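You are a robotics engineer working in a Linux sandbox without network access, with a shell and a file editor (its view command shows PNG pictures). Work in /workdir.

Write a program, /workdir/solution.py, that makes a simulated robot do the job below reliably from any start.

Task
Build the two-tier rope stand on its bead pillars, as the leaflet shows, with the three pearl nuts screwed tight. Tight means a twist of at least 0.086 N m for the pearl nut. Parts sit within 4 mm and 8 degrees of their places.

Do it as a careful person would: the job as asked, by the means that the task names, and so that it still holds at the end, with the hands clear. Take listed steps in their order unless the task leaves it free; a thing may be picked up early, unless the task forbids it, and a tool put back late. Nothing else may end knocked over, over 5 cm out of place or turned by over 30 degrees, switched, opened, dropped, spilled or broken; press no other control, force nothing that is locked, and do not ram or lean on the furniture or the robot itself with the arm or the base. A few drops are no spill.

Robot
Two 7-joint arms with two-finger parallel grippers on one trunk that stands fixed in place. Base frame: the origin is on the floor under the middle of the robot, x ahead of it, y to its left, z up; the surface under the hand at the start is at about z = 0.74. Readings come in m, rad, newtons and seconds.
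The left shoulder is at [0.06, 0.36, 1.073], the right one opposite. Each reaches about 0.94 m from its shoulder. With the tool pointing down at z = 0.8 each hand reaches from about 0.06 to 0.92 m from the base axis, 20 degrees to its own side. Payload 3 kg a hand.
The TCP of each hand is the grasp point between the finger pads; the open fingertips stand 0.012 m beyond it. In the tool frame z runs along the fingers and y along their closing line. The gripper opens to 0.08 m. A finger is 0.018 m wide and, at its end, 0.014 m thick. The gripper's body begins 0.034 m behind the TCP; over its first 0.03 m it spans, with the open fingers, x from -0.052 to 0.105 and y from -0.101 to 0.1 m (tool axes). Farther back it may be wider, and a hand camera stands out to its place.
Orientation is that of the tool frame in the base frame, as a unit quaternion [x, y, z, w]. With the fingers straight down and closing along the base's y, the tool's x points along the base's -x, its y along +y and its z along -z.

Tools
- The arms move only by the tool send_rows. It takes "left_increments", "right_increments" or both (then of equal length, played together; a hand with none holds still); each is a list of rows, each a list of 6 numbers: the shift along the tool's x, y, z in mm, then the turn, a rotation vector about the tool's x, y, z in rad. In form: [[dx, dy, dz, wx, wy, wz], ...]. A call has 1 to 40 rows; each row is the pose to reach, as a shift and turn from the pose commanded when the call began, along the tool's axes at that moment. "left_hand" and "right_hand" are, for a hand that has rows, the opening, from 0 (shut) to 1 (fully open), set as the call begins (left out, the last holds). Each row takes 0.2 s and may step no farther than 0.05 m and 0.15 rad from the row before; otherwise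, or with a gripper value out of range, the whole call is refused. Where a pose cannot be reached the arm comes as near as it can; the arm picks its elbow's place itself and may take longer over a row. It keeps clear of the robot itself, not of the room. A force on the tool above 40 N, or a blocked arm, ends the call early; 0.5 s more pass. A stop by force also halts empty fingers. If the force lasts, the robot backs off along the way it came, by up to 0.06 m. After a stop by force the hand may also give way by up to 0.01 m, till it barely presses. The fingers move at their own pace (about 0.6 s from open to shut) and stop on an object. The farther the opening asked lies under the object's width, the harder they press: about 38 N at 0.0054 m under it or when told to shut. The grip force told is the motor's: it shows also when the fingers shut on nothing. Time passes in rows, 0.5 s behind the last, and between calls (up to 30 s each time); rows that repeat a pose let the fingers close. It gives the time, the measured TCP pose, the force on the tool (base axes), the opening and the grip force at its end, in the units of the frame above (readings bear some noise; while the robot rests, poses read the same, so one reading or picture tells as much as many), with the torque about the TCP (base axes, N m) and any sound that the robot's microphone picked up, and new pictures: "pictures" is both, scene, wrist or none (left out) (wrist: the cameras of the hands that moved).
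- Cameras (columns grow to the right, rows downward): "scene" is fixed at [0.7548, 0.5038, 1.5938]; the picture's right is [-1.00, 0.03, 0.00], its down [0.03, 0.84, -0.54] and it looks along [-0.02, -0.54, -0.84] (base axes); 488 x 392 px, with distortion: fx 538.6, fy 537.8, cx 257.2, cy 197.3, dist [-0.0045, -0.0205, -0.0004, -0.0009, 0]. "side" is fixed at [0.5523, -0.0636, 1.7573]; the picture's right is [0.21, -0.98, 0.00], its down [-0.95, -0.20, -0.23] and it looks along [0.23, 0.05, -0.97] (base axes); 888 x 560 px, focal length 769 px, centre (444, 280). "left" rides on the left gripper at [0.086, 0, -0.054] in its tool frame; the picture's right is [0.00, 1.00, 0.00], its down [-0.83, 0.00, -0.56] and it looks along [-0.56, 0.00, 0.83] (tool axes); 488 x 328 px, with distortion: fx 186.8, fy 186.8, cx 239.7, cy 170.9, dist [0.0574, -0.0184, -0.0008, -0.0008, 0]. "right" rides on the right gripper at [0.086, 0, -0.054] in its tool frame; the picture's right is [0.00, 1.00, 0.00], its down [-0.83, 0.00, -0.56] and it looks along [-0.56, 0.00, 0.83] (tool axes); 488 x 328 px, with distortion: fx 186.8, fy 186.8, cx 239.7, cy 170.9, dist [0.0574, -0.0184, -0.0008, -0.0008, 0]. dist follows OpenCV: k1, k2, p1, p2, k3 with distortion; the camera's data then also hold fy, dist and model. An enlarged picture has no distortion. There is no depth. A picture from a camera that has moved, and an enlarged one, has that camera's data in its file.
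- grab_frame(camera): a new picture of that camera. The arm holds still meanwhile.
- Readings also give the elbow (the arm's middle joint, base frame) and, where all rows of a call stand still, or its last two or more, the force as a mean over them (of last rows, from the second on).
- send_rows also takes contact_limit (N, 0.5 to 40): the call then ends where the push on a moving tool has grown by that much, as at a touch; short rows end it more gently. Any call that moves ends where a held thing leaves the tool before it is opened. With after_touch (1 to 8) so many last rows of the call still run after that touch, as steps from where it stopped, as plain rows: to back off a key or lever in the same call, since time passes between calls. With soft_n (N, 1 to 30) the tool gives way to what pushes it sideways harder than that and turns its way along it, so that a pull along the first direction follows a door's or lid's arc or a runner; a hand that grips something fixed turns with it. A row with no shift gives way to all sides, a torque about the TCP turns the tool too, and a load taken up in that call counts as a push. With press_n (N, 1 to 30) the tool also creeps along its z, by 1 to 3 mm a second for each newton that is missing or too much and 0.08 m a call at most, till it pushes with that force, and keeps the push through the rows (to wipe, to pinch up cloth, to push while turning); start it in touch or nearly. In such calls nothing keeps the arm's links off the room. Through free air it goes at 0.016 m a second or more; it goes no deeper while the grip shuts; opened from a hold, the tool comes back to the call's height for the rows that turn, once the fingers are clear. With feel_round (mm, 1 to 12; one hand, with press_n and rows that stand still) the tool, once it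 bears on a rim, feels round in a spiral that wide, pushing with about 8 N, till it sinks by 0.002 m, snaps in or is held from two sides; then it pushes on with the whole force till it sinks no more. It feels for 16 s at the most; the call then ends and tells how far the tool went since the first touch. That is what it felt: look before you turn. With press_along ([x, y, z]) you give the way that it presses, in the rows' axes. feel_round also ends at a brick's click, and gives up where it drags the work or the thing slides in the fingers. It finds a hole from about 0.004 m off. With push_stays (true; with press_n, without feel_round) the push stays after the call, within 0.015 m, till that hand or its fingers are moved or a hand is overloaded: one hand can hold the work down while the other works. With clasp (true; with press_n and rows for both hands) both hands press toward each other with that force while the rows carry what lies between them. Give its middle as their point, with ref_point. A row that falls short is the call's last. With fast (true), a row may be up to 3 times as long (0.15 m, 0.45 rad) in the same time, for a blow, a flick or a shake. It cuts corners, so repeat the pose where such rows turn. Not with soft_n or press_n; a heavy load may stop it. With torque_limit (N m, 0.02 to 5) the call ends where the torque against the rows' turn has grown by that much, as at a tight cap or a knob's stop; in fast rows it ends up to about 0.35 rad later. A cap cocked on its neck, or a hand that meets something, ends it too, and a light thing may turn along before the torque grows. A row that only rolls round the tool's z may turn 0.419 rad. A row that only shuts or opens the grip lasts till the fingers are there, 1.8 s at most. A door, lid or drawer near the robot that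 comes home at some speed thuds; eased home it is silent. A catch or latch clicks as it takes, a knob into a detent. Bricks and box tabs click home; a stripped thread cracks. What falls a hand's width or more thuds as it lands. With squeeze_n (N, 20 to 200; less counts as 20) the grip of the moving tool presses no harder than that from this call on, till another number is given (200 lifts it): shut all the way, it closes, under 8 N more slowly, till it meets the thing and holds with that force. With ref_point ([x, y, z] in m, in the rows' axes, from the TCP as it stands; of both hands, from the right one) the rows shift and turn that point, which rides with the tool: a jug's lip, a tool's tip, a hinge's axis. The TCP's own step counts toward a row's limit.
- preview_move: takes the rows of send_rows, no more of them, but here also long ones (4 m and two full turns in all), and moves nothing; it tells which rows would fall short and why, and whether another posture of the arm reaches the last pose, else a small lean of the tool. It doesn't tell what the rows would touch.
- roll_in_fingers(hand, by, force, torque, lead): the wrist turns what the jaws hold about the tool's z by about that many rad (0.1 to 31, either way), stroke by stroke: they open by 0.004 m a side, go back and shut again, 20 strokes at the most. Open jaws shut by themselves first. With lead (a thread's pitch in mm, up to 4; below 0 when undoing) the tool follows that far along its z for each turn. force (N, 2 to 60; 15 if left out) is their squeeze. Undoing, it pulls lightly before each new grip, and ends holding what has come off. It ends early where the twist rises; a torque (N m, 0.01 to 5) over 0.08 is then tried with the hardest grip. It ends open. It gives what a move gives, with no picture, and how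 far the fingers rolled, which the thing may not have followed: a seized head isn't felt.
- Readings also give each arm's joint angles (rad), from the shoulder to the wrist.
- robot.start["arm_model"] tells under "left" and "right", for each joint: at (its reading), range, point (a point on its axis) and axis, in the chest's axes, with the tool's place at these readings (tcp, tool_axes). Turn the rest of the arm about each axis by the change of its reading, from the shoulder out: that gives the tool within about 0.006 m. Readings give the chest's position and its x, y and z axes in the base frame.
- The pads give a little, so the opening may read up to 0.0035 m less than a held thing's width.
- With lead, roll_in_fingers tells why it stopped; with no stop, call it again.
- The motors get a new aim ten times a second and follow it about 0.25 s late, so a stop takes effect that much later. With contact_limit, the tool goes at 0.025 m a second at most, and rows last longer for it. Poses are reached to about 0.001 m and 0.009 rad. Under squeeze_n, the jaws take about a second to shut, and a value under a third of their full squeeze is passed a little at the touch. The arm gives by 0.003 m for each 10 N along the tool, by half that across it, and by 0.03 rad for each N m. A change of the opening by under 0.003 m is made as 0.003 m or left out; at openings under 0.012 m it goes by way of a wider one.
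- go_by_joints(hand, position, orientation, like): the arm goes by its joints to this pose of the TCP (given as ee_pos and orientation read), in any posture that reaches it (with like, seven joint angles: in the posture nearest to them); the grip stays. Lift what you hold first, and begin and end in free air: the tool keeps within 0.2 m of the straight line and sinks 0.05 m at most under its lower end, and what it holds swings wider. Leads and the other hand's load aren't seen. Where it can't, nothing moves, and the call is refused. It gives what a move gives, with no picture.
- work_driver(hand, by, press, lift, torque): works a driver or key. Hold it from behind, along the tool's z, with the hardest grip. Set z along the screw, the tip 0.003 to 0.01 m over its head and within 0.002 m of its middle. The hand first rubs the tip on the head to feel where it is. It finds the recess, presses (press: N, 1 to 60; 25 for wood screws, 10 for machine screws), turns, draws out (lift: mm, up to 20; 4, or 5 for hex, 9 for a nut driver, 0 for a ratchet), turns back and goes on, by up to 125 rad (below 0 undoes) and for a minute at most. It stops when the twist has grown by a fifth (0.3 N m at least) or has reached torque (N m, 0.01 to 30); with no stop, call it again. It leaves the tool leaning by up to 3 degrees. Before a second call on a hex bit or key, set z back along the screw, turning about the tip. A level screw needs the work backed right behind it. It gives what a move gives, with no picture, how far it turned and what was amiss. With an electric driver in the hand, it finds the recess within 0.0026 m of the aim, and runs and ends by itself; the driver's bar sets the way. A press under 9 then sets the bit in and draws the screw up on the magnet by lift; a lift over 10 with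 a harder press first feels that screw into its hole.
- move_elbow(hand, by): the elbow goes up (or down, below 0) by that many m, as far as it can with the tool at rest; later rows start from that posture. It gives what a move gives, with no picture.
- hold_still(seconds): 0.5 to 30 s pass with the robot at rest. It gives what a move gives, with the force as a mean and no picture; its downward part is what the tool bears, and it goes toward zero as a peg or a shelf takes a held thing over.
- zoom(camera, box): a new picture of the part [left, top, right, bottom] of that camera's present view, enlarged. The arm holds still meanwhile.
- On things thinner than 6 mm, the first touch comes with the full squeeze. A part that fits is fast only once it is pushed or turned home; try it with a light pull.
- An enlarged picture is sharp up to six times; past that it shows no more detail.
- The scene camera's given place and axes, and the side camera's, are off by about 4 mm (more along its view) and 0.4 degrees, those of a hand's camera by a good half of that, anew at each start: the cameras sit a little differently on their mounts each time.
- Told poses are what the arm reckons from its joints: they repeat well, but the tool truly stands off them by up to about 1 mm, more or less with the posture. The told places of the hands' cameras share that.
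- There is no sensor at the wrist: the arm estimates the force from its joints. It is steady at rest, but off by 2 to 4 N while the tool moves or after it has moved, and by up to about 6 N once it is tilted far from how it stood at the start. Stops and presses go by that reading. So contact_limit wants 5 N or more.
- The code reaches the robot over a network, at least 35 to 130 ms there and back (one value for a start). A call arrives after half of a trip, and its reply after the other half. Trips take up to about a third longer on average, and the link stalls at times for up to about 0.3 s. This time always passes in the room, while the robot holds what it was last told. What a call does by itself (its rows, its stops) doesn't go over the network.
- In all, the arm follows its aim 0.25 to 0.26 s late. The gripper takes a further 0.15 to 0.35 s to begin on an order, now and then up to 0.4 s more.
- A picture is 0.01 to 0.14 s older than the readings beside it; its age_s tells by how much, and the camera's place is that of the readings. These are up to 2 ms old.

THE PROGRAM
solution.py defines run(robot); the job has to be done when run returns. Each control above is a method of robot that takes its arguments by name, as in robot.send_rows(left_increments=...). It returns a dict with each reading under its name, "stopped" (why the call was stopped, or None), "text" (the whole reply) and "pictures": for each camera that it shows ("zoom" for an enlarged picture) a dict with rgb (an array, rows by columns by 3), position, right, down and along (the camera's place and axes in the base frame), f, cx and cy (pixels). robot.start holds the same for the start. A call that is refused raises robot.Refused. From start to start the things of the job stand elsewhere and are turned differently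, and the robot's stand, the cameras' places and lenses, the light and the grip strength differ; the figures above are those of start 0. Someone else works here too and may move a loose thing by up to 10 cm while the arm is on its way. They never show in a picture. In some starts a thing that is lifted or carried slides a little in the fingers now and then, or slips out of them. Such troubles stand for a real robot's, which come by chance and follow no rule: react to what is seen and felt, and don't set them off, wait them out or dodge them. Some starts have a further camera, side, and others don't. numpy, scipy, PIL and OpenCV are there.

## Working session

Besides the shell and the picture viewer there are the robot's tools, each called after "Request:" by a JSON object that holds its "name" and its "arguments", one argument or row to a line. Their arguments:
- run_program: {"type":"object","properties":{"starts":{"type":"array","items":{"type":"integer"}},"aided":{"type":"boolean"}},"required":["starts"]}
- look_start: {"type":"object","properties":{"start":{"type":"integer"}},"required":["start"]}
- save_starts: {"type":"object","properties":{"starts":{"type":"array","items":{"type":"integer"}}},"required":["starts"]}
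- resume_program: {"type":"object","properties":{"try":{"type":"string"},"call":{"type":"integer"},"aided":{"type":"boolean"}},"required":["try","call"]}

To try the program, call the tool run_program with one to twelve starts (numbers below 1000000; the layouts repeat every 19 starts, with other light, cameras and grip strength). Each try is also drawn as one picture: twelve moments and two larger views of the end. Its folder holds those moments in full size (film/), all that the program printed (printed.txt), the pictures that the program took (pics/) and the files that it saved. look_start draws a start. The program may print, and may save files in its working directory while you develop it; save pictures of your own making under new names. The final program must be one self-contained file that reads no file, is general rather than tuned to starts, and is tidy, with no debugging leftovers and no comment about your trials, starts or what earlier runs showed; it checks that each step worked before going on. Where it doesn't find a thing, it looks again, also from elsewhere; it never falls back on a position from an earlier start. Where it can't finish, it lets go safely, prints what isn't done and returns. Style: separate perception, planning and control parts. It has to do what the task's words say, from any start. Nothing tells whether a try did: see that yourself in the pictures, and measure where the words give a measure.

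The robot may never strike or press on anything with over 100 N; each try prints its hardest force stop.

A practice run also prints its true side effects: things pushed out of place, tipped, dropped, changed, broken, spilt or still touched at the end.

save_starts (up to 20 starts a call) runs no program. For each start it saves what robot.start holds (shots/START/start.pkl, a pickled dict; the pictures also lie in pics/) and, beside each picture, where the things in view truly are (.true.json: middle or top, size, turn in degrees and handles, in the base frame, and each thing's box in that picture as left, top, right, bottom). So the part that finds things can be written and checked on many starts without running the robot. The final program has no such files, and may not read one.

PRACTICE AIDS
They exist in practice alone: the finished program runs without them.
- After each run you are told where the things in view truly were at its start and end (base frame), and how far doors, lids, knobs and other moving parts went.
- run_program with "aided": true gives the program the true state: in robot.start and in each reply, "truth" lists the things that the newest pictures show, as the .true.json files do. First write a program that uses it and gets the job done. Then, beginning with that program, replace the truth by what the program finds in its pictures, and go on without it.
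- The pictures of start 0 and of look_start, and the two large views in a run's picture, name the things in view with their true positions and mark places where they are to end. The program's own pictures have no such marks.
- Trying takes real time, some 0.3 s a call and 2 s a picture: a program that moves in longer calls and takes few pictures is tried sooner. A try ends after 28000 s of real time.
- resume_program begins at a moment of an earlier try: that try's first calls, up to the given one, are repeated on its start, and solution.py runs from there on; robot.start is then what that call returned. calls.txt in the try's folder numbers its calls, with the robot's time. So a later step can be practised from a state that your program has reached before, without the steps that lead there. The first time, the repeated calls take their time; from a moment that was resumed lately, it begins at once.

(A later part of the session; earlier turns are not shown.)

View /workdir/view/m_scene_a.png

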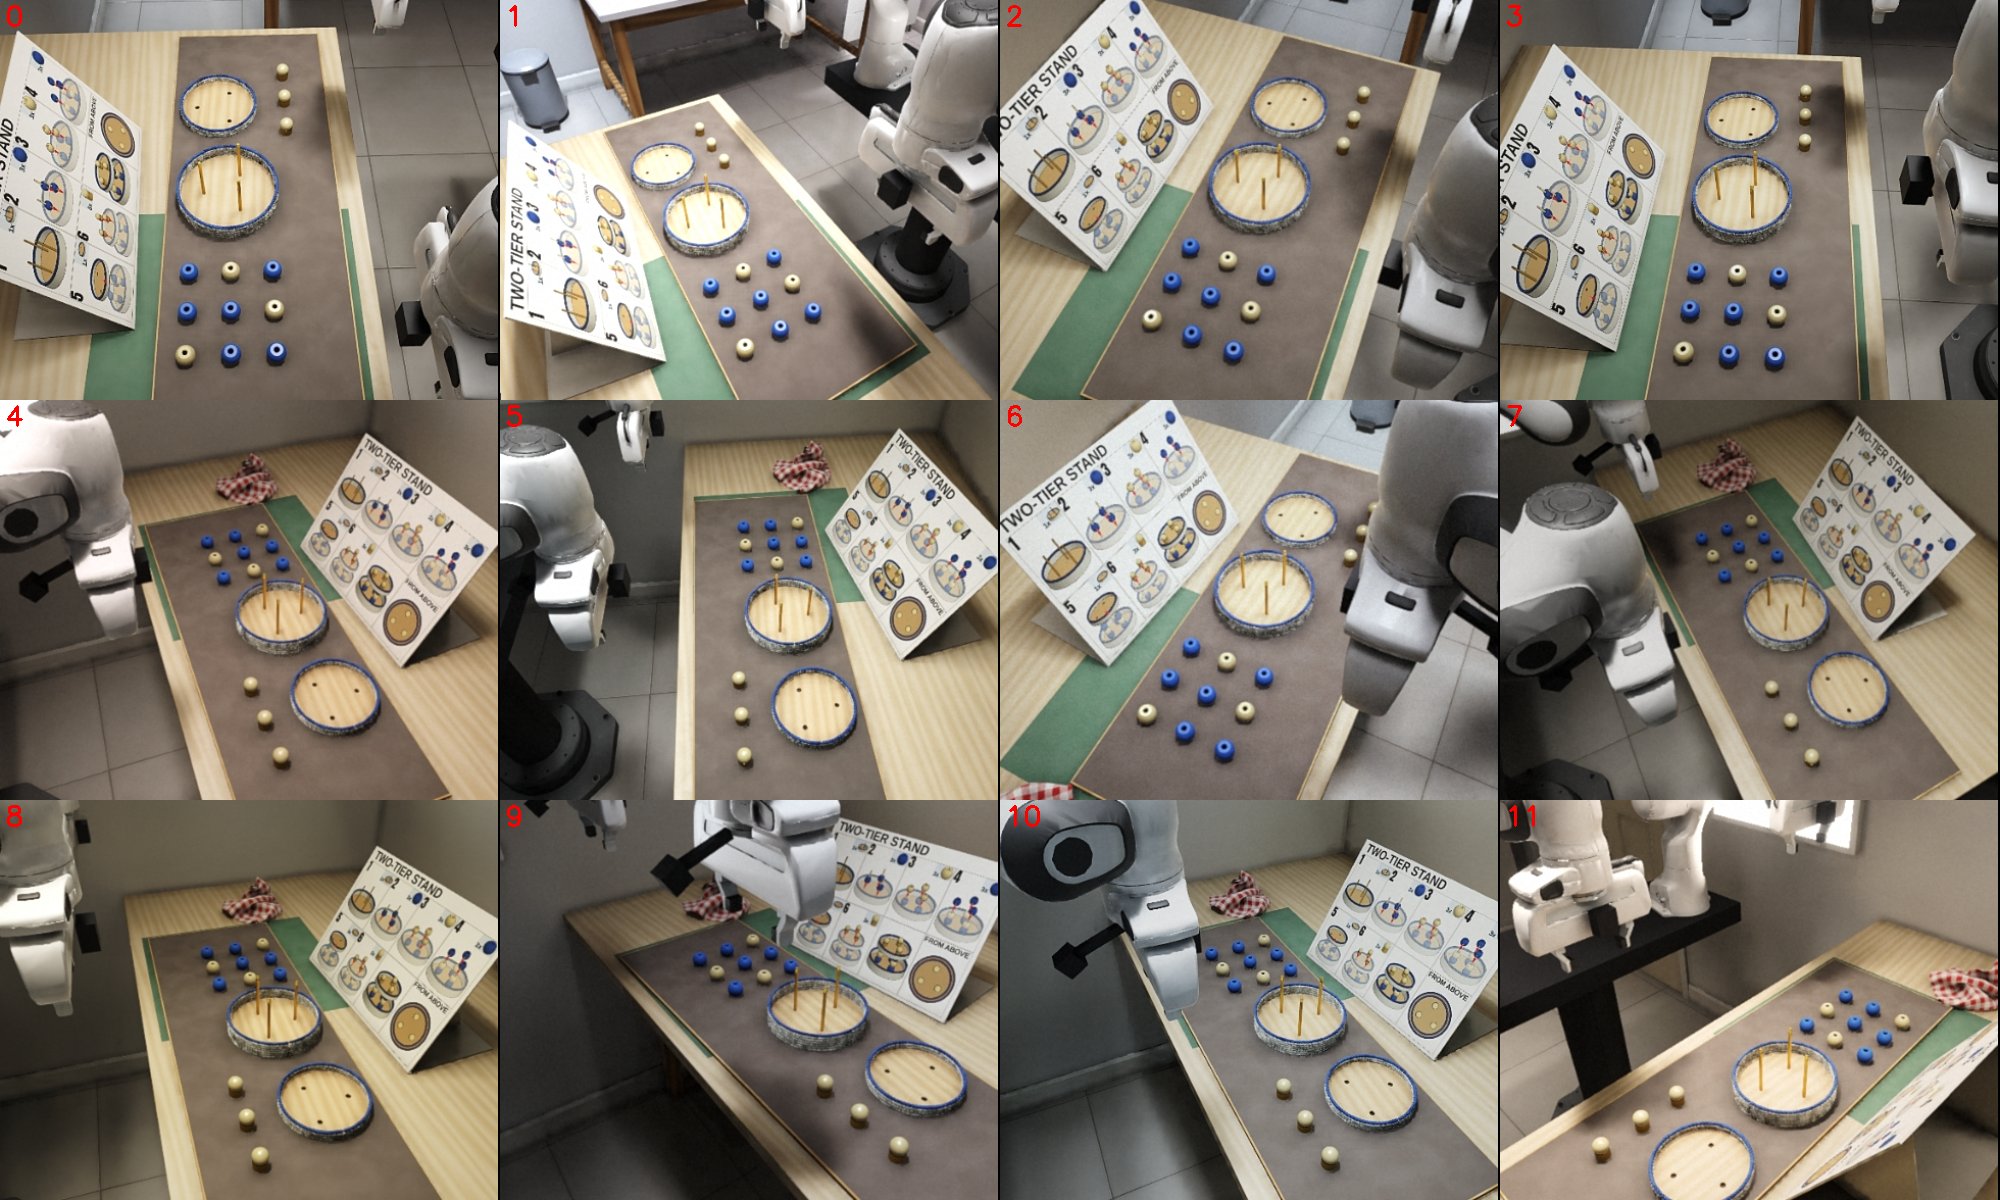

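View /workdir/view/m_side_a.png

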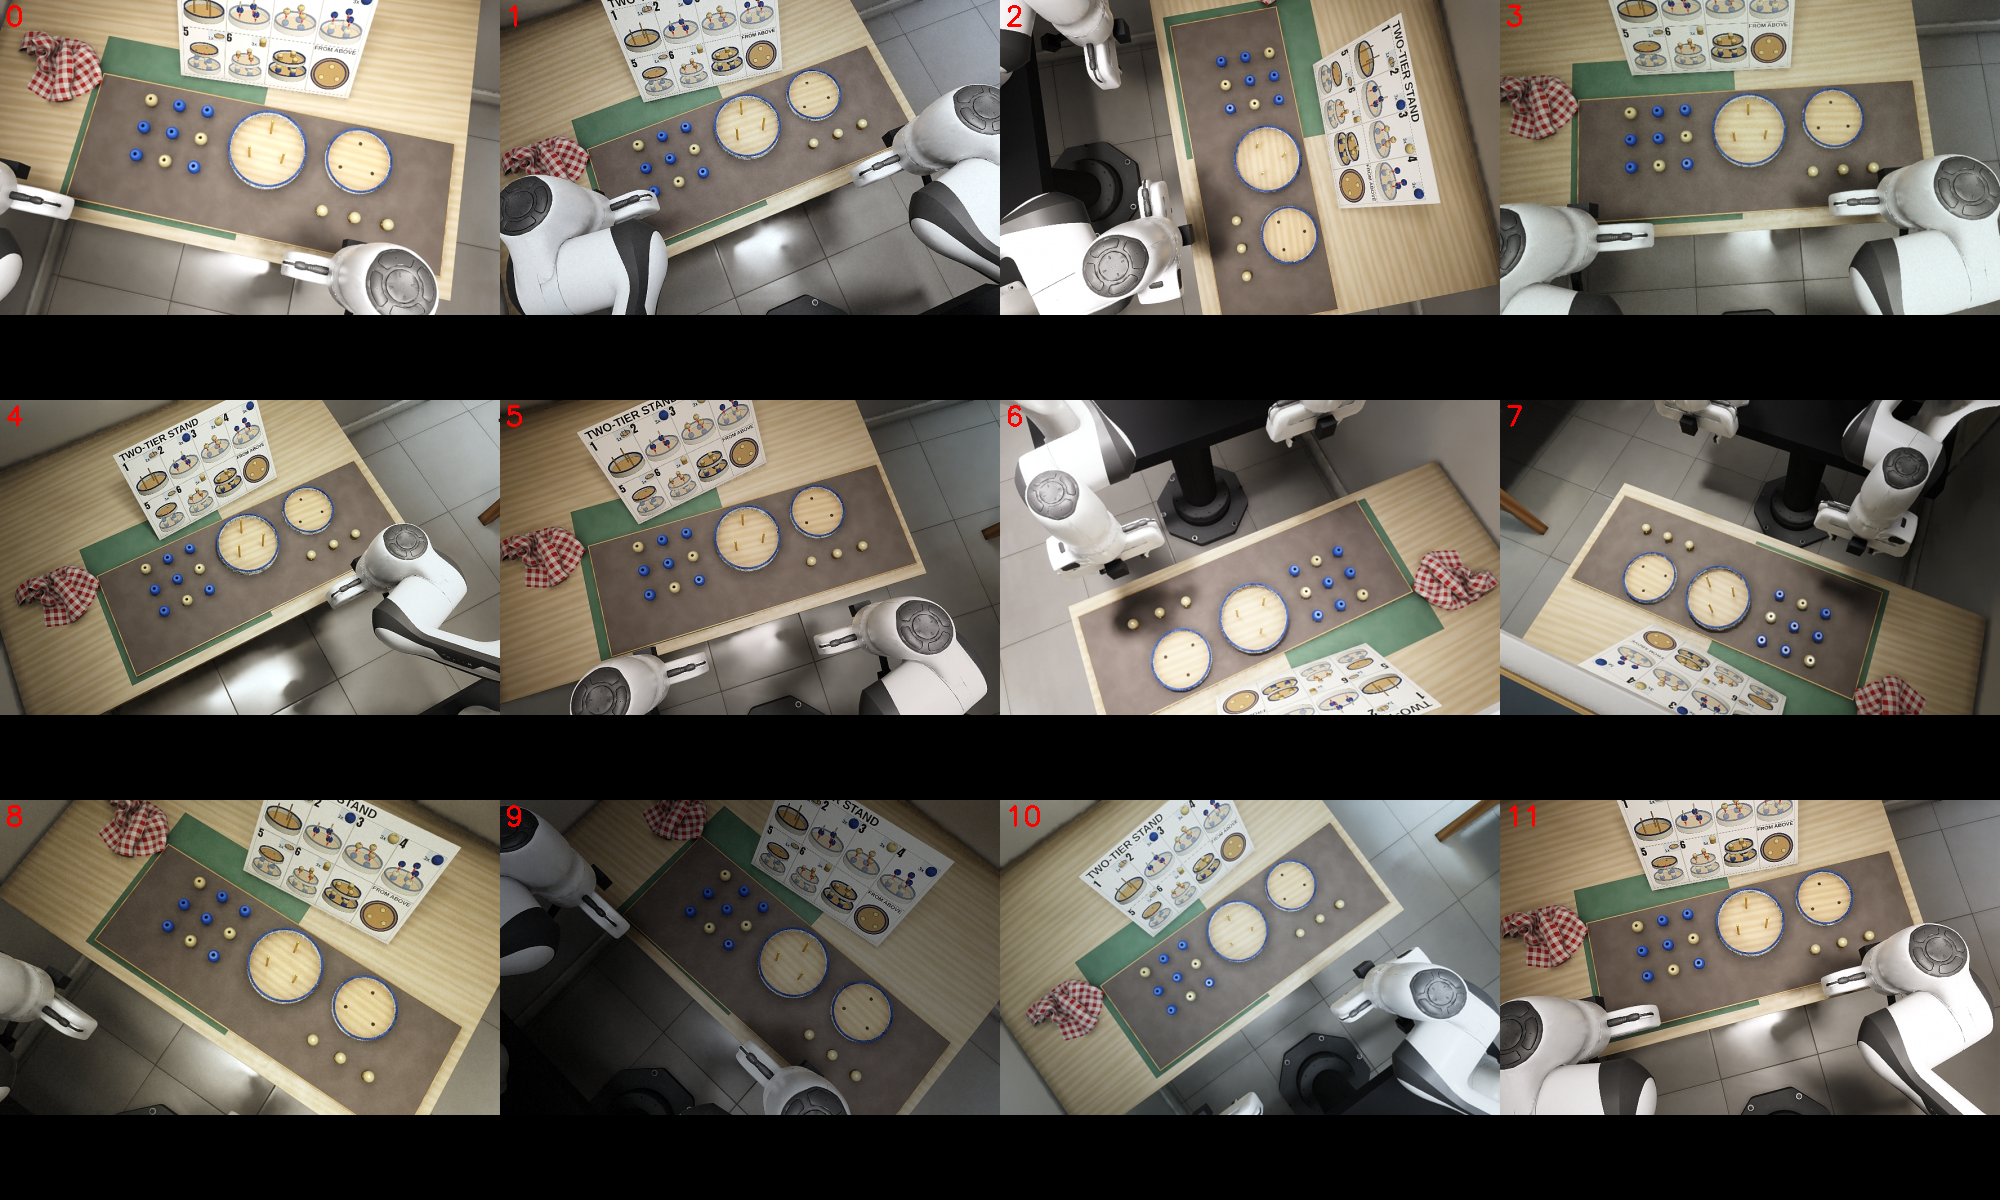

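```bash
cd /workdir; cat > solution.py <<'E'
import numpy as np, cv2
def run(robot):
    def sv(n,r,k='zoom'):
        p=r['pictures'][k]; cv2.imwrite(n+'.png',p['rgb'][:,:,::-1]); print(n,{a:(b if a!='rgb' else b.shape) for a,b in p.items()}, r.get('time'))
    r=robot.zoom(camera='scene',box=[290,20,488,270]); sv('z_leaf',r); print(r['text'])
    r=robot.zoom(camera='scene',box=[220,160,330,260]); sv('z_big',r)
    r=robot.zoom(camera='scene',box=[220,250,380,370]); sv('z_small',r)
    r=robot.zoom(camera='scene',box=[225,260,285,330]); sv('z_nut',r)
    r=robot.zoom(camera='scene',box=[190,110,290,190]); sv('z_beads',r)
    r=robot.zoom(camera='side',box=[180,0,520,270]); sv('z_leaf2',r)
    r=robot.zoom(camera='right',box=[200,130,300,230]); sv('z_r',r)
    print([m for m in dir(robot) if not m.startswith('_')])
E
```

```text
(no output)
```

Request:
{"name": "run_program", "arguments": {
  "starts": [4]
}}

```text
start 4: the program ran to its end; ended at 1 s after 7 calls; force stops 0; side effects: none; picture: runs/002_start4/film.png
truly, at the start (base frame, m): large rope tray middle [0.8, -0.05, 0.801], turned -90.0 degrees; small rope tray middle [0.82, -0.265, 0.76], turned -90.0 degrees; pillar bead middle [0.865, 0.11, 0.762], turned -90.0 degrees; pillar bead middle [0.795, 0.18, 0.762], turned -90.0 degrees; pillar bead middle [0.725, 0.25, 0.762], turned -90.0 degrees; pillar pearl middle [0.795, 0.11, 0.762], turned -90.0 degrees; pillar pearl middle [0.725, 0.18, 0.762], turned -90.0 degrees; pillar pearl middle [0.865, 0.25, 0.762], turned -90.0 degrees; pillar bead middle [0.725, 0.11, 0.762], turned -90.0 degrees; pillar bead middle [0.865, 0.18, 0.762], turned -90.0 degrees; pillar bead middle [0.795, 0.25, 0.762], turned -90.0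 degrees; pearl nut middle [0.685, -0.2, 0.767], turned -90.0 degrees; pearl nut middle [0.685, -0.275, 0.767], turned -90.0 degrees; pearl nut middle [0.685, -0.35, 0.767], turned -90.0 degrees; brown work board middle [0.755, -0.05, 0.744], turned -90.0 degrees
truly, at the end (base frame, m): large rope tray middle [0.8, -0.05, 0.801], turned -90.0 degrees; small rope tray middle [0.82, -0.265, 0.76], turned -90.0 degrees; pillar bead middle [0.865, 0.11, 0.762], turned -90.0 degrees; pillar bead middle [0.795, 0.18, 0.762], turned -90.0 degrees; pillar bead middle [0.725, 0.25, 0.762], turned -90.0 degrees; pillar pearl middle [0.795, 0.11, 0.762], turned -90.0 degrees; pillar pearl middle [0.725, 0.18, 0.762], turned -90.0 degrees; pillar pearl middle [0.865, 0.25, 0.762], turned -90.0 degrees; pillar bead middle [0.725, 0.11, 0.762], turned -90.0 degrees; pillar bead middle [0.865, 0.18, 0.762], turned -90.0 degrees; pillar bead middle [0.795, 0.25, 0.762], turned -90.0 degrees; pearl nut middle [0.685, -0.2, 0.767], turned -90.0 degrees; pearl nut middle [0.685, -0.275, 0.767], turned -90.0 degrees; pearl nut middle [0.685, -0.35, 0.767], turned -90.0 degrees; brown work board middle [0.755, -0.05, 0.744], turned -90.0 degrees
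z_leaf {'position': array([ 0.5208, -0.7632,  1.5248]), 'right': array([ 0.9437, -0.3308,  0.    ]), 'down': array([-0.225 , -0.6418, -0.7331]), 'along': array([ 0.2425,  0.6918, -0.6801]), 'f': 799.0, 'cx': 83.6, 'cy': 277.8, 'age_s': 0.037, 'rgb': (392, 488, 3)} None
1.56 times; it has an f, cx and cy of its own
z_big {'position': array([ 0.5208, -0.7632,  1.5248]), 'right': array([ 0.9437, -0.3308,  0.    ]), 'down': array([-0.225 , -0.6418, -0.7331]), 'along': array([ 0.2425,  0.6918, -0.6801]), 'f': 2004.3, 'cx': 174.2, 'cy': 146.1, 'age_s': 0.026, 'rgb': (392, 488, 3)} None
z_small {'position': array([ 0.5208, -0.7632,  1.5248]), 'right': array([ 0.9437, -0.3308,  0.    ]), 'down': array([-0.225 , -0.6418, -0.7331]), 'along': array([ 0.2425,  0.6918, -0.6801]), 'f': 1560.2, 'cx': 113.2, 'cy': -148.5, 'age_s': 0.049, 'rgb': (392, 488, 3)} None
z_nut {'position': array([ 0.5208, -0.7632,  1.5248]), 'right': array([ 0.9437, -0.3308,  0.    ]), 'down': array([-0.225 , -0.6418, -0.7331]), 'along': array([ 0.2425,  0.6918, -0.6801]), 'f': 2859.1, 'cx': 256.0, 'cy': -350.4, 'age_s': 0.039, 'rgb': (392, 488, 3)} None
z_beads {'position': array([ 0.5208, -0.7632,  1.5248]), 'right': array([ 0.9437, -0.3308,  0.    ]), 'down': array([-0.225 , -0.6418, -0.7331]), 'along': array([ 0.2425,  0.6918, -0.6801]), 'f': 2501.4, 'cx': 327.6, 'cy': 427.1, 'age_s': 0.052, 'rgb': (392, 488, 3)} None
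z_leaf2 {'position': array([0.3763, 0.1535, 1.962 ]), 'right': array([-0.4461, -0.895 ,  0.    ]), 'down': array([-0.8435,  0.4205, -0.3343]), 'along': array([ 0.2992, -0.1491, -0.9425]), 'f': 1595.6, 'cx': 639.0, 'cy': 580.7, 'age_s': 0.037, 'rgb': (560, 888, 3)} None
z_r {'position': array([ 0.4141, -0.1956,  1.072 ]), 'right': array([ 4.0e-04,  1.0e+00, -1.2e-03]), 'down': array([8.270e-01, 3.000e-04, 5.623e-01]), 'along': array([ 0.5623, -0.0013, -0.827 ]), 'f': 614.2, 'cx': 210.4, 'cy': 133.9, 'age_s': 0.021, 'rgb': (327, 488, 3)} None
['Refused', 'start']
```

```bash
cd /workdir; ls -R runs/002_start4 | head -50; cat runs/002_start4/calls.txt; cd runs/002_start4; python3 -c "
import cv2,numpy as np
a=[cv2.imread(n+'.png') for n in ['z_big','z_small','z_nut','z_beads']]
cv2.imwrite('../../view/a.png',cv2.resize(np.vstack([np.hstack(a[:2]),np.hstack(a[2:])]),None,fx=1.5,fy=1.5,interpolation=cv2.INTER_CUBIC))
a=cv2.imread('z_leaf2.png');cv2.imwrite('../../view/b.png',cv2.resize(a,None,fx=2,fy=2,interpolation=cv2.INTER_CUBIC))
"
```

```text
runs/002_start4:
calls.txt
film
film.png
pics
printed.txt
solution.py
z_beads.png
z_big.png
z_leaf.png
z_leaf2.png
z_nut.png
z_r.png
z_small.png

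runs/002_start4/film:
00_0s.png
01_0s.png
02_0s.png
03_0s.png
04_0s.png
05_0s.png
06_1s.png
07_1s.png
08_1s.png
09_1s.png
10_1s.png
11_1s.png

runs/002_start4/pics:
000_left.json
000_left.png
000_right.json
000_right.png
000_scene.json
000_scene.png
000_side.json
000_side.png
001_zoom.json
001_zoom.png
002_zoom.json
002_zoom.png
003_zoom.json
003_zoom.png
004_zoom.json
004_zoom.png
005_zoom.json
005_zoom.png
006_zoom.json
006_zoom.png
1 0.1 s zoom
2 0.1 s zoom
3 0.2 s zoom
4 0.3 s zoom
5 0.4 s zoom
6 0.5 s zoom
7 0.6 s zoom
```

View /workdir/view/a.png

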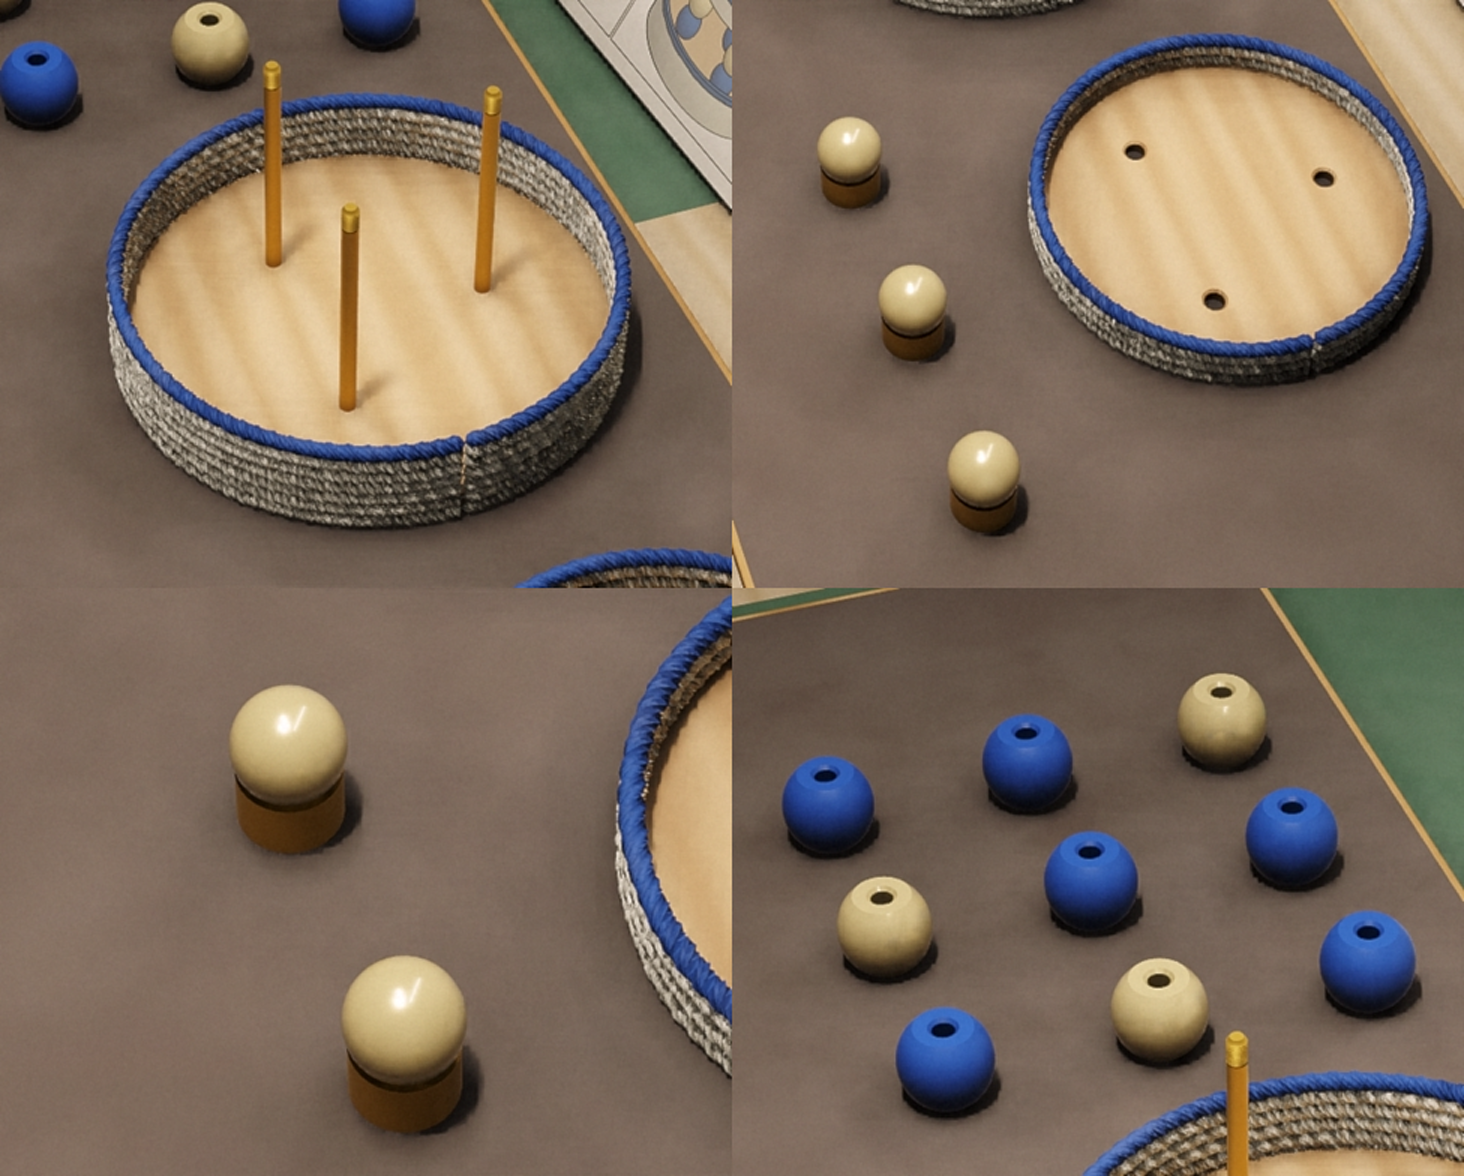

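View /workdir/view/b.png

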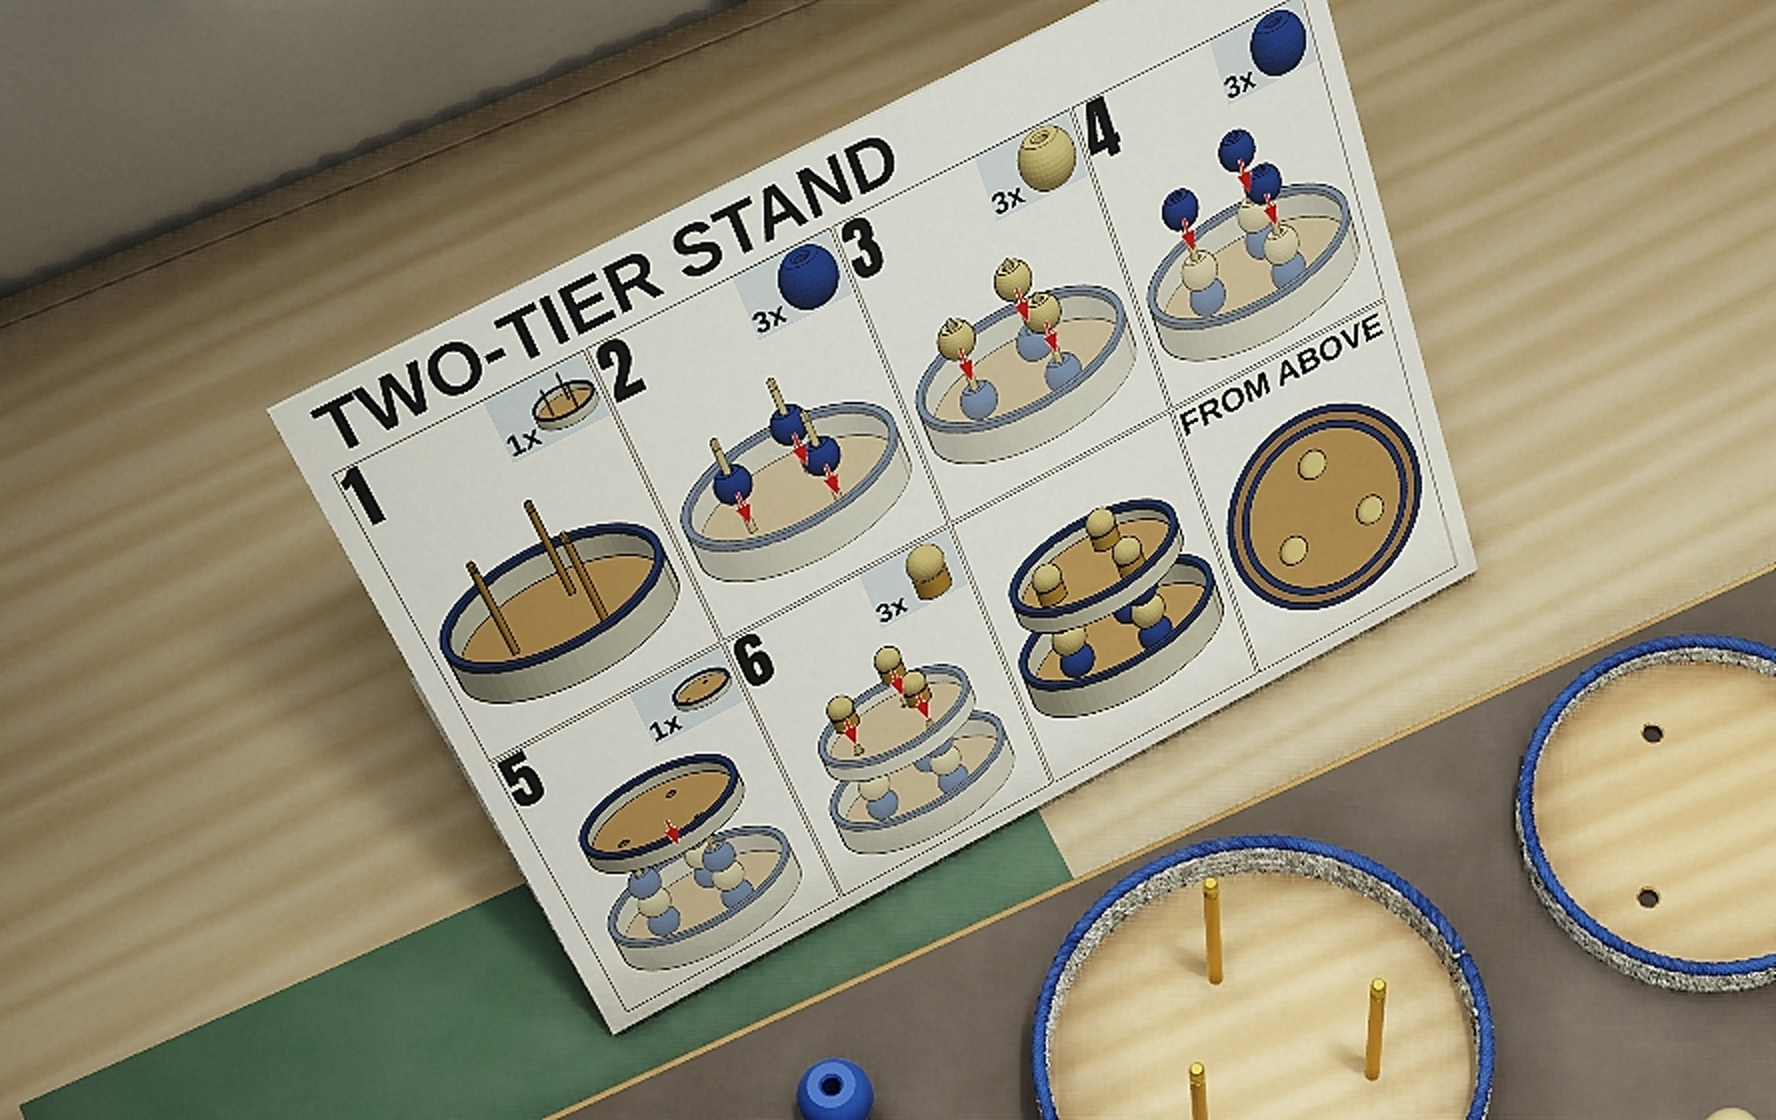

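View /workdir/runs/002_start4/film.png

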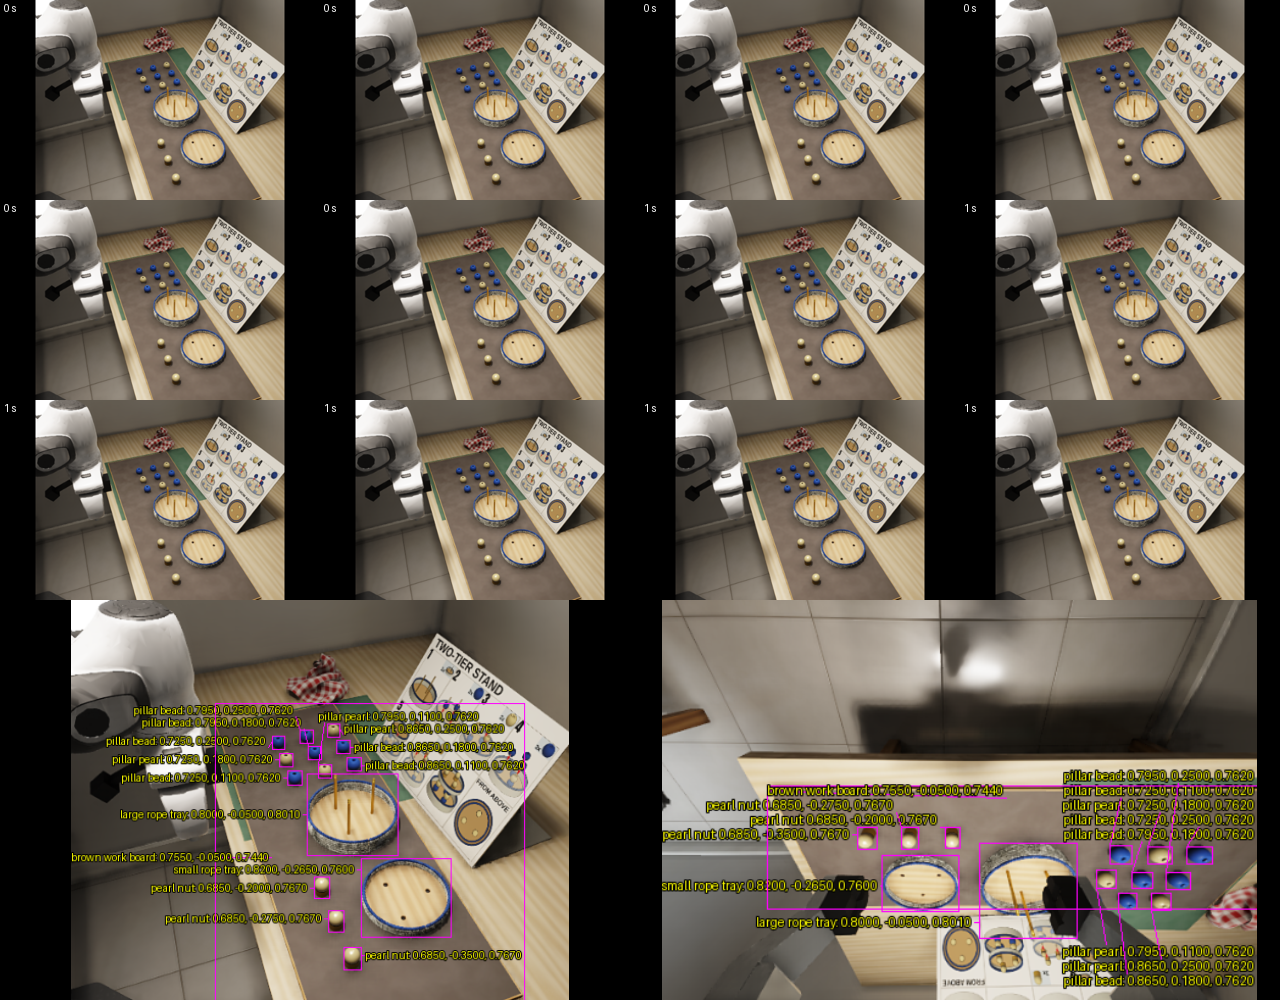

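```bash
cd /workdir; cat > dev/lib0.py <<'E'
import numpy as np, cv2, pickle
from scipy.spatial.transform import Rotation as Rot
LOG=open('log.txt','w')
def log(*a): print(*a,file=LOG,flush=True)
def ori(yaw=0,tilt=0):
    """yaw: heading of tool -x; tilt>0 leans the fingers toward tool -x"""
    return Rot.from_euler('z',yaw,degrees=True).as_matrix()@Rot.from_euler('y',-tilt,degrees=True).as_matrix()@np.diag([-1.,1,-1])
class Arm:
    def __init__(s,robot,side):
        s.r=robot;s.side=side;s.take(robot.start);s.sync()
    def take(s,r):
        s.last=r;s.p=np.array(r[s.side+'_ee_pos']);s.R=Rot.from_quat(r[s.side+'_orientation']).as_matrix()
        s.f=np.array(r[s.side+'_wrist_force']);s.t=np.array(r[s.side+'_wrist_torque']);s.w=r[s.side+'_width'];s.q=r[s.side+'_joint angles']
    def sync(s): s.cp=s.p.copy();s.cR=s.R.copy()
    def go(s,p=None,R=None,step=0.03,rstep=0.14,hand=None,hold=0,**kw):
        p=s.cp if p is None else np.array(p,float);R=s.cR if R is None else R
        while True:
            d=s.cR.T@(p-s.cp);w=Rot.from_matrix(s.cR.T@R).as_rotvec()
            n=max(1,int(np.ceil(max(np.linalg.norm(d)/step,np.linalg.norm(w)/rstep))))
            m=min(n,40-hold)
            rows=[list(map(float,np.r_[d*1000,w]*k/n)) for k in range(1,m+1)]
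            if m==n: rows+= [rows[-1]]*hold
            a={s.side+'_increments':rows}
            if hand is not None:a[s.side+'_hand']=hand
            r=s.r.send_rows(**a,**kw);s.take(r)
            s.cp=s.cp+s.cR@d*m/n;s.cR=s.cR@Rot.from_rotvec(w*m/n).as_matrix()
            s.show(r)
            if r['stopped']: s.sync();return r
            if m==n:return r
    def show(s,r):
        extra=[l for l in r['text'].split('\n') if not l.startswith(('left_','right_','chest','time'))]
        log(s.side,'t',r['time'],'p',s.p,'err',np.round((s.p-s.cp)*1e3,1),np.round(Rot.from_matrix(s.R@s.cR.T).as_rotvec()*1e3),'f',s.f,'tq',s.t,'w',s.w,r[s.side+'_grasp_force'],'q',s.q,r['stopped'],extra)
    def call(s,name,**kw):
        r=getattr(s.r,name)(**kw);s.take(r);log(name,kw);s.show(r);return r
def proj(c,P):
    P=np.asarray(P,float)-c['position'];z=P@c['along']
    return np.stack([c['cx']+c['f']*(P@c['right'])/z,c['cy']+c['f']*(P@c['down'])/z],-1),z
def save(n,p):
    cv2.imwrite(n+'.png',p['rgb'][:,:,::-1]);pickle.dump(p,open(n+'.pkl','wb'))
def zoom_at(robot,cam,c,P,half,name):
    uv,z=proj(c,P);H,W=c['rgb'].shape[:2];h=max(half*c['f']/z,H/12);w=h*W/H
    box=[max(0,uv[0]-w),max(0,uv[1]-h),min(W,uv[0]+w),min(H,uv[1]+h)]
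    r=robot.zoom(camera=cam,box=[int(round(b)) for b in box]);save(name,r['pictures']['zoom']);return r['pictures']['zoom']
E
cat > dev/e1.py <<'E'
def run(robot):
    L,R=Arm(robot,'left'),Arm(robot,'right')
    sc=robot.start['pictures']['scene']; sd=robot.start['pictures']['side']
    for nm,P in [('s_big',[.8,-.05,.80]),('s_small',[.82,-.265,.76])]:
        zoom_at(robot,'side',sd,P,0.1,nm)
    zoom_at(robot,'side',sd,[.76,.145,.77],0.06,'s_beads')
    r=R.go([0.70,-0.2,0.92],ori(0,0),pictures='wrist');log(r['text']);save('w0',r['pictures']['right'])
    zoom_at(robot,'scene',sc,R.p+[0,0,.05],0.13,'hand0')
    r=R.go(R=ori(90,0));zoom_at(robot,'scene',sc,R.p+[0,0,.05],0.13,'hand90')
    r=R.go(R=ori(0,0))
    for P in [[0.845,-0.05,0.88],[0.7775,-0.011,0.88],[0.8,-0.03,0.88]]:
        d=R.cR.T@(np.array(P)-R.cp)*1000
        log(P,robot.preview_move(right_increments=[list(d)+[0,0,0]])['text'])
    R.go([0.712,-0.05,0.90],ori(0,0),hand=0.5)
    r=R.go([0.712,-0.05,0.90],ori(90,0),pictures='wrist');save('w1',r['pictures']['right'])
    R.go([0.712,-0.05,0.86],contact_limit=8)
    zoom_at(robot,'scene',sc,R.p,0.13,'hand_t')
    R.go([0.712,-0.05,0.92])
E
cat dev/lib0.py dev/e1.py > solution.py
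```

```text
(no output)
```

Request:
{"name": "run_program", "arguments": {
  "starts": [8],
  "aided": true
}}

```text
start 8: the program ran to its end; ended at 18 s after 16 calls; force stops 0; side effects: none; picture: runs/003_start8/film.png
truly, at the start (base frame, m): large rope tray middle [0.8, -0.05, 0.801], turned -90.0 degrees; small rope tray middle [0.82, -0.265, 0.76], turned -90.0 degrees; pillar bead middle [0.865, 0.11, 0.762], turned -90.0 degrees; pillar bead middle [0.795, 0.18, 0.762], turned -90.0 degrees; pillar bead middle [0.725, 0.25, 0.762], turned -90.0 degrees; pillar pearl middle [0.795, 0.11, 0.762], turned -90.0 degrees; pillar pearl middle [0.725, 0.18, 0.762], turned -90.0 degrees; pillar pearl middle [0.865, 0.25, 0.762], turned -90.0 degrees; pillar bead middle [0.725, 0.11, 0.762], turned -90.0 degrees; pillar bead middle [0.865, 0.18, 0.762], turned -90.0 degrees; pillar bead middle [0.795, 0.25, 0.762], turned -90.0 degrees; pearl nut middle [0.685, -0.2, 0.767], turned -90.0 degrees; pearl nut middle [0.685, -0.275, 0.767], turned -90.0 degrees; pearl nut middle [0.685, -0.35, 0.767], turned -90.0 degrees; brown work board middle [0.755, -0.05, 0.744], turned -90.0 degrees
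truly, at the end (base frame, m): large rope tray middle [0.8, -0.05, 0.801], turned -90.0 degrees; small rope tray middle [0.82, -0.265, 0.76], turned -90.0 degrees; pillar bead middle [0.865, 0.11, 0.762], turned -90.0 degrees; pillar bead middle [0.795, 0.18, 0.762], turned -90.0 degrees; pillar bead middle [0.725, 0.25, 0.762], turned -90.0 degrees; pillar pearl middle [0.795, 0.11, 0.762], turned -90.0 degrees; pillar pearl middle [0.725, 0.18, 0.762], turned -90.0 degrees; pillar pearl middle [0.865, 0.25, 0.762], turned -90.0 degrees; pillar bead middle [0.725, 0.11, 0.762], turned -90.0 degrees; pillar bead middle [0.865, 0.18, 0.762], turned -90.0 degrees; pillar bead middle [0.795, 0.25, 0.762], turned -90.0 degrees; pearl nut middle [0.685, -0.2, 0.767], turned -90.0 degrees; pearl nut middle [0.685, -0.275, 0.767], turned -90.0 degrees; pearl nut middle [0.685, -0.35, 0.767], turned -90.0 degrees; brown work board middle [0.755, -0.05, 0.744], turned -90.0 degrees; leaflet middle [1.075, -0.021, 0.873], turned -86.0 degrees
```

```bash
cd /workdir; cut -c1-400 runs/003_start8/log.txt; cat > dev/tile.py <<'E'
import sys,cv2,numpy as np
def tile(ims,cols,W=None,out='/workdir/view/a.png',labels=None):
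    ims=[cv2.imread(i) if isinstance(i,str) else i for i in ims]
    W=W or min(900,1800//cols)
    ims=[cv2.resize(i,(W,int(i.shape[0]*W/i.shape[1])),interpolation=cv2.INTER_CUBIC if W>i.shape[1] else cv2.INTER_AREA) for i in ims]
    H=max(i.shape[0] for i in ims)
    ims=[np.pad(i,((0,H-i.shape[0]),(0,0),(0,0))) for i in ims]
    if labels:
        for i,l in zip(ims,labels): cv2.putText(i,str(l),(4,16),0,0.5,(0,0,255),1)
    while len(ims)%cols: ims.append(np.zeros_like(ims[0]))
    cv2.imwrite(out,np.vstack([np.hstack(ims[k:k+cols]) for k in range(0,len(ims),cols)]))
if __name__=='__main__':
    tile(sys.argv[3:],int(sys.argv[1]),int(sys.argv[2]))
E
cd runs/003_start8; python3 ../../dev/tile.py 3 600 hand0.png hand90.png hand_t.png w0.png w1.png s_beads.png
```

```text
right t 2.9 p [ 0.7002 -0.2001  0.9199] err [ 0.2 -0.1 -0.1] [0. 2. 2.] f [-1.3  0.2  0.7] tq [ 0.16 -0.27  0.  ] w 0.08 0.0 q [0.157, 0.506, 0.098, 1.763, -0.061, 0.876, 0.281] None ["right joints allow a turn about the tool's z of: [1.92, -4.363]"]
time: 2.9
left_ee_pos: [0.4606, 0.2466, 1.0108]
left_orientation: [0.001, 1.0, 0.0, 0.0]
left_wrist_force: [0.2, 1.2, -0.4]
left_wrist_torque: [-0.12, 0.19, -0.05]
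left_width: 0.08
left_grasp_force: 0.0
left_joint angles: [0.145, -0.319, 0.131, 2.578, 0.052, 0.881, 0.234]
left_elbow: [0.037, 0.3518, 1.3991]
right_ee_pos: [0.7002, -0.2001, 0.9199]
right_orientation: [-0.001, 1.0, 0.0, -0.001]
right_wrist_force: [-1.3, 0.2, 0.7]
right_wrist_torque: [0.16, -0.27, 0.0]
right_width: 0.08
right_grasp_force: 0.0
right_joint angles: [0.157, 0.506, 0.098, 1.763, -0.061, 0.876, 0.281]
right_elbow: [0.2811, -0.317, 1.31]
right joints allow a turn about the tool's z of: [1.92, -4.363]
chest position: [-0.0003, -0.0001, 1.0729]
chest axes: [[1.0, 0.0, 0.0002], [0.0, 1.0, 0.0], [-0.0002, 0.0, 1.0]]
right t 6.1 p [ 0.6996 -0.1994  0.9194] err [-0.4  0.6 -0.6] [-1. -1.  3.] f [ 0.3 -1.5  0.8] tq [ 0.33 -0.06  0.08] w 0.08 0.0 q [-0.07, 0.531, 0.358, 1.765, -0.232, 0.887, -1.185] None ["right joints allow a turn about the tool's z of: [3.491, -2.793]"]
right t 9.3 p [ 0.7    -0.1999  0.9196] err [ 0.   0.1 -0.4] [-2. -0. -2.] f [-1.7 -2.3 -0.1] tq [ 0.42 -0.31  0.03] w 0.08 0.0 q [0.166, 0.504, 0.089, 1.765, -0.059, 0.874, 0.284] None ["right joints allow a turn about the tool's z of: [1.92, -4.363]"]
[0.845, -0.05, 0.88] right hand would fall short: row 1 (row 1: the arm is stretched; short by 0.042 m and 0.0 rad; no clear posture reaches the last pose from here)
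[0.7775, -0.011, 0.88] every row is in reach
[0.8, -0.03, 0.88] right hand would fall short: row 1 (row 1: the arm is stretched; short by 0.004 m and 0.0 rad; no clear posture reaches the last pose from here; it does with the tool turned by [0.367, -0.367, 0.0] rad about the base axes)
right t 11.5 p [ 0.7125 -0.0496  0.8999] err [ 0.5  0.4 -0.1] [-4.  0.  2.] f [ 0.5 -1.2  0.3] tq [ 0.34 -0.08 -0.1 ] w 0.04 0.0 q [0.358, 0.728, 0.113, 1.443, -0.096, 0.977, 0.494] None ["right joints allow a turn about the tool's z of: [1.745, -4.538]"]
right t 14.6 p [ 0.712  -0.0501  0.8998] err [ 0.  -0.1 -0.2] [-0. -0.  6.] f [ 0.3 -0.9  0.9] tq [ 0.26  0.02 -0.02] w 0.04 0.1 q [0.15, 0.761, 0.384, 1.443, -0.314, 0.997, -0.967] None ["right joints allow a turn about the tool's z of: [3.316, -2.967]"]
right t 16.8 p [ 0.7116 -0.0488  0.8597] err [-0.4  1.2 -0.3] [-0. -0.  1.] f [-1.4 -1.   0.7] tq [ 0.27 -0.15  0.02] w 0.04 0.1 q [0.164, 0.82, 0.365, 1.447, -0.332, 0.934, -0.951] None ["right joints allow a turn about the tool's z of: [3.491, -2.967]"]
right t 18.2 p [ 0.7121 -0.0495  0.9195] err [ 0.1  0.5 -0.5] [-0. -0.  0.] f [ 0.1 -1.2  0.3] tq [ 0.26 -0.07  0.1 ] w 0.04 0.0 q [0.15, 0.735, 0.389, 1.435, -0.3, 1.031, -0.969] None ["right joints allow a turn about the tool's z of: [3.316, -2.967]"]
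```

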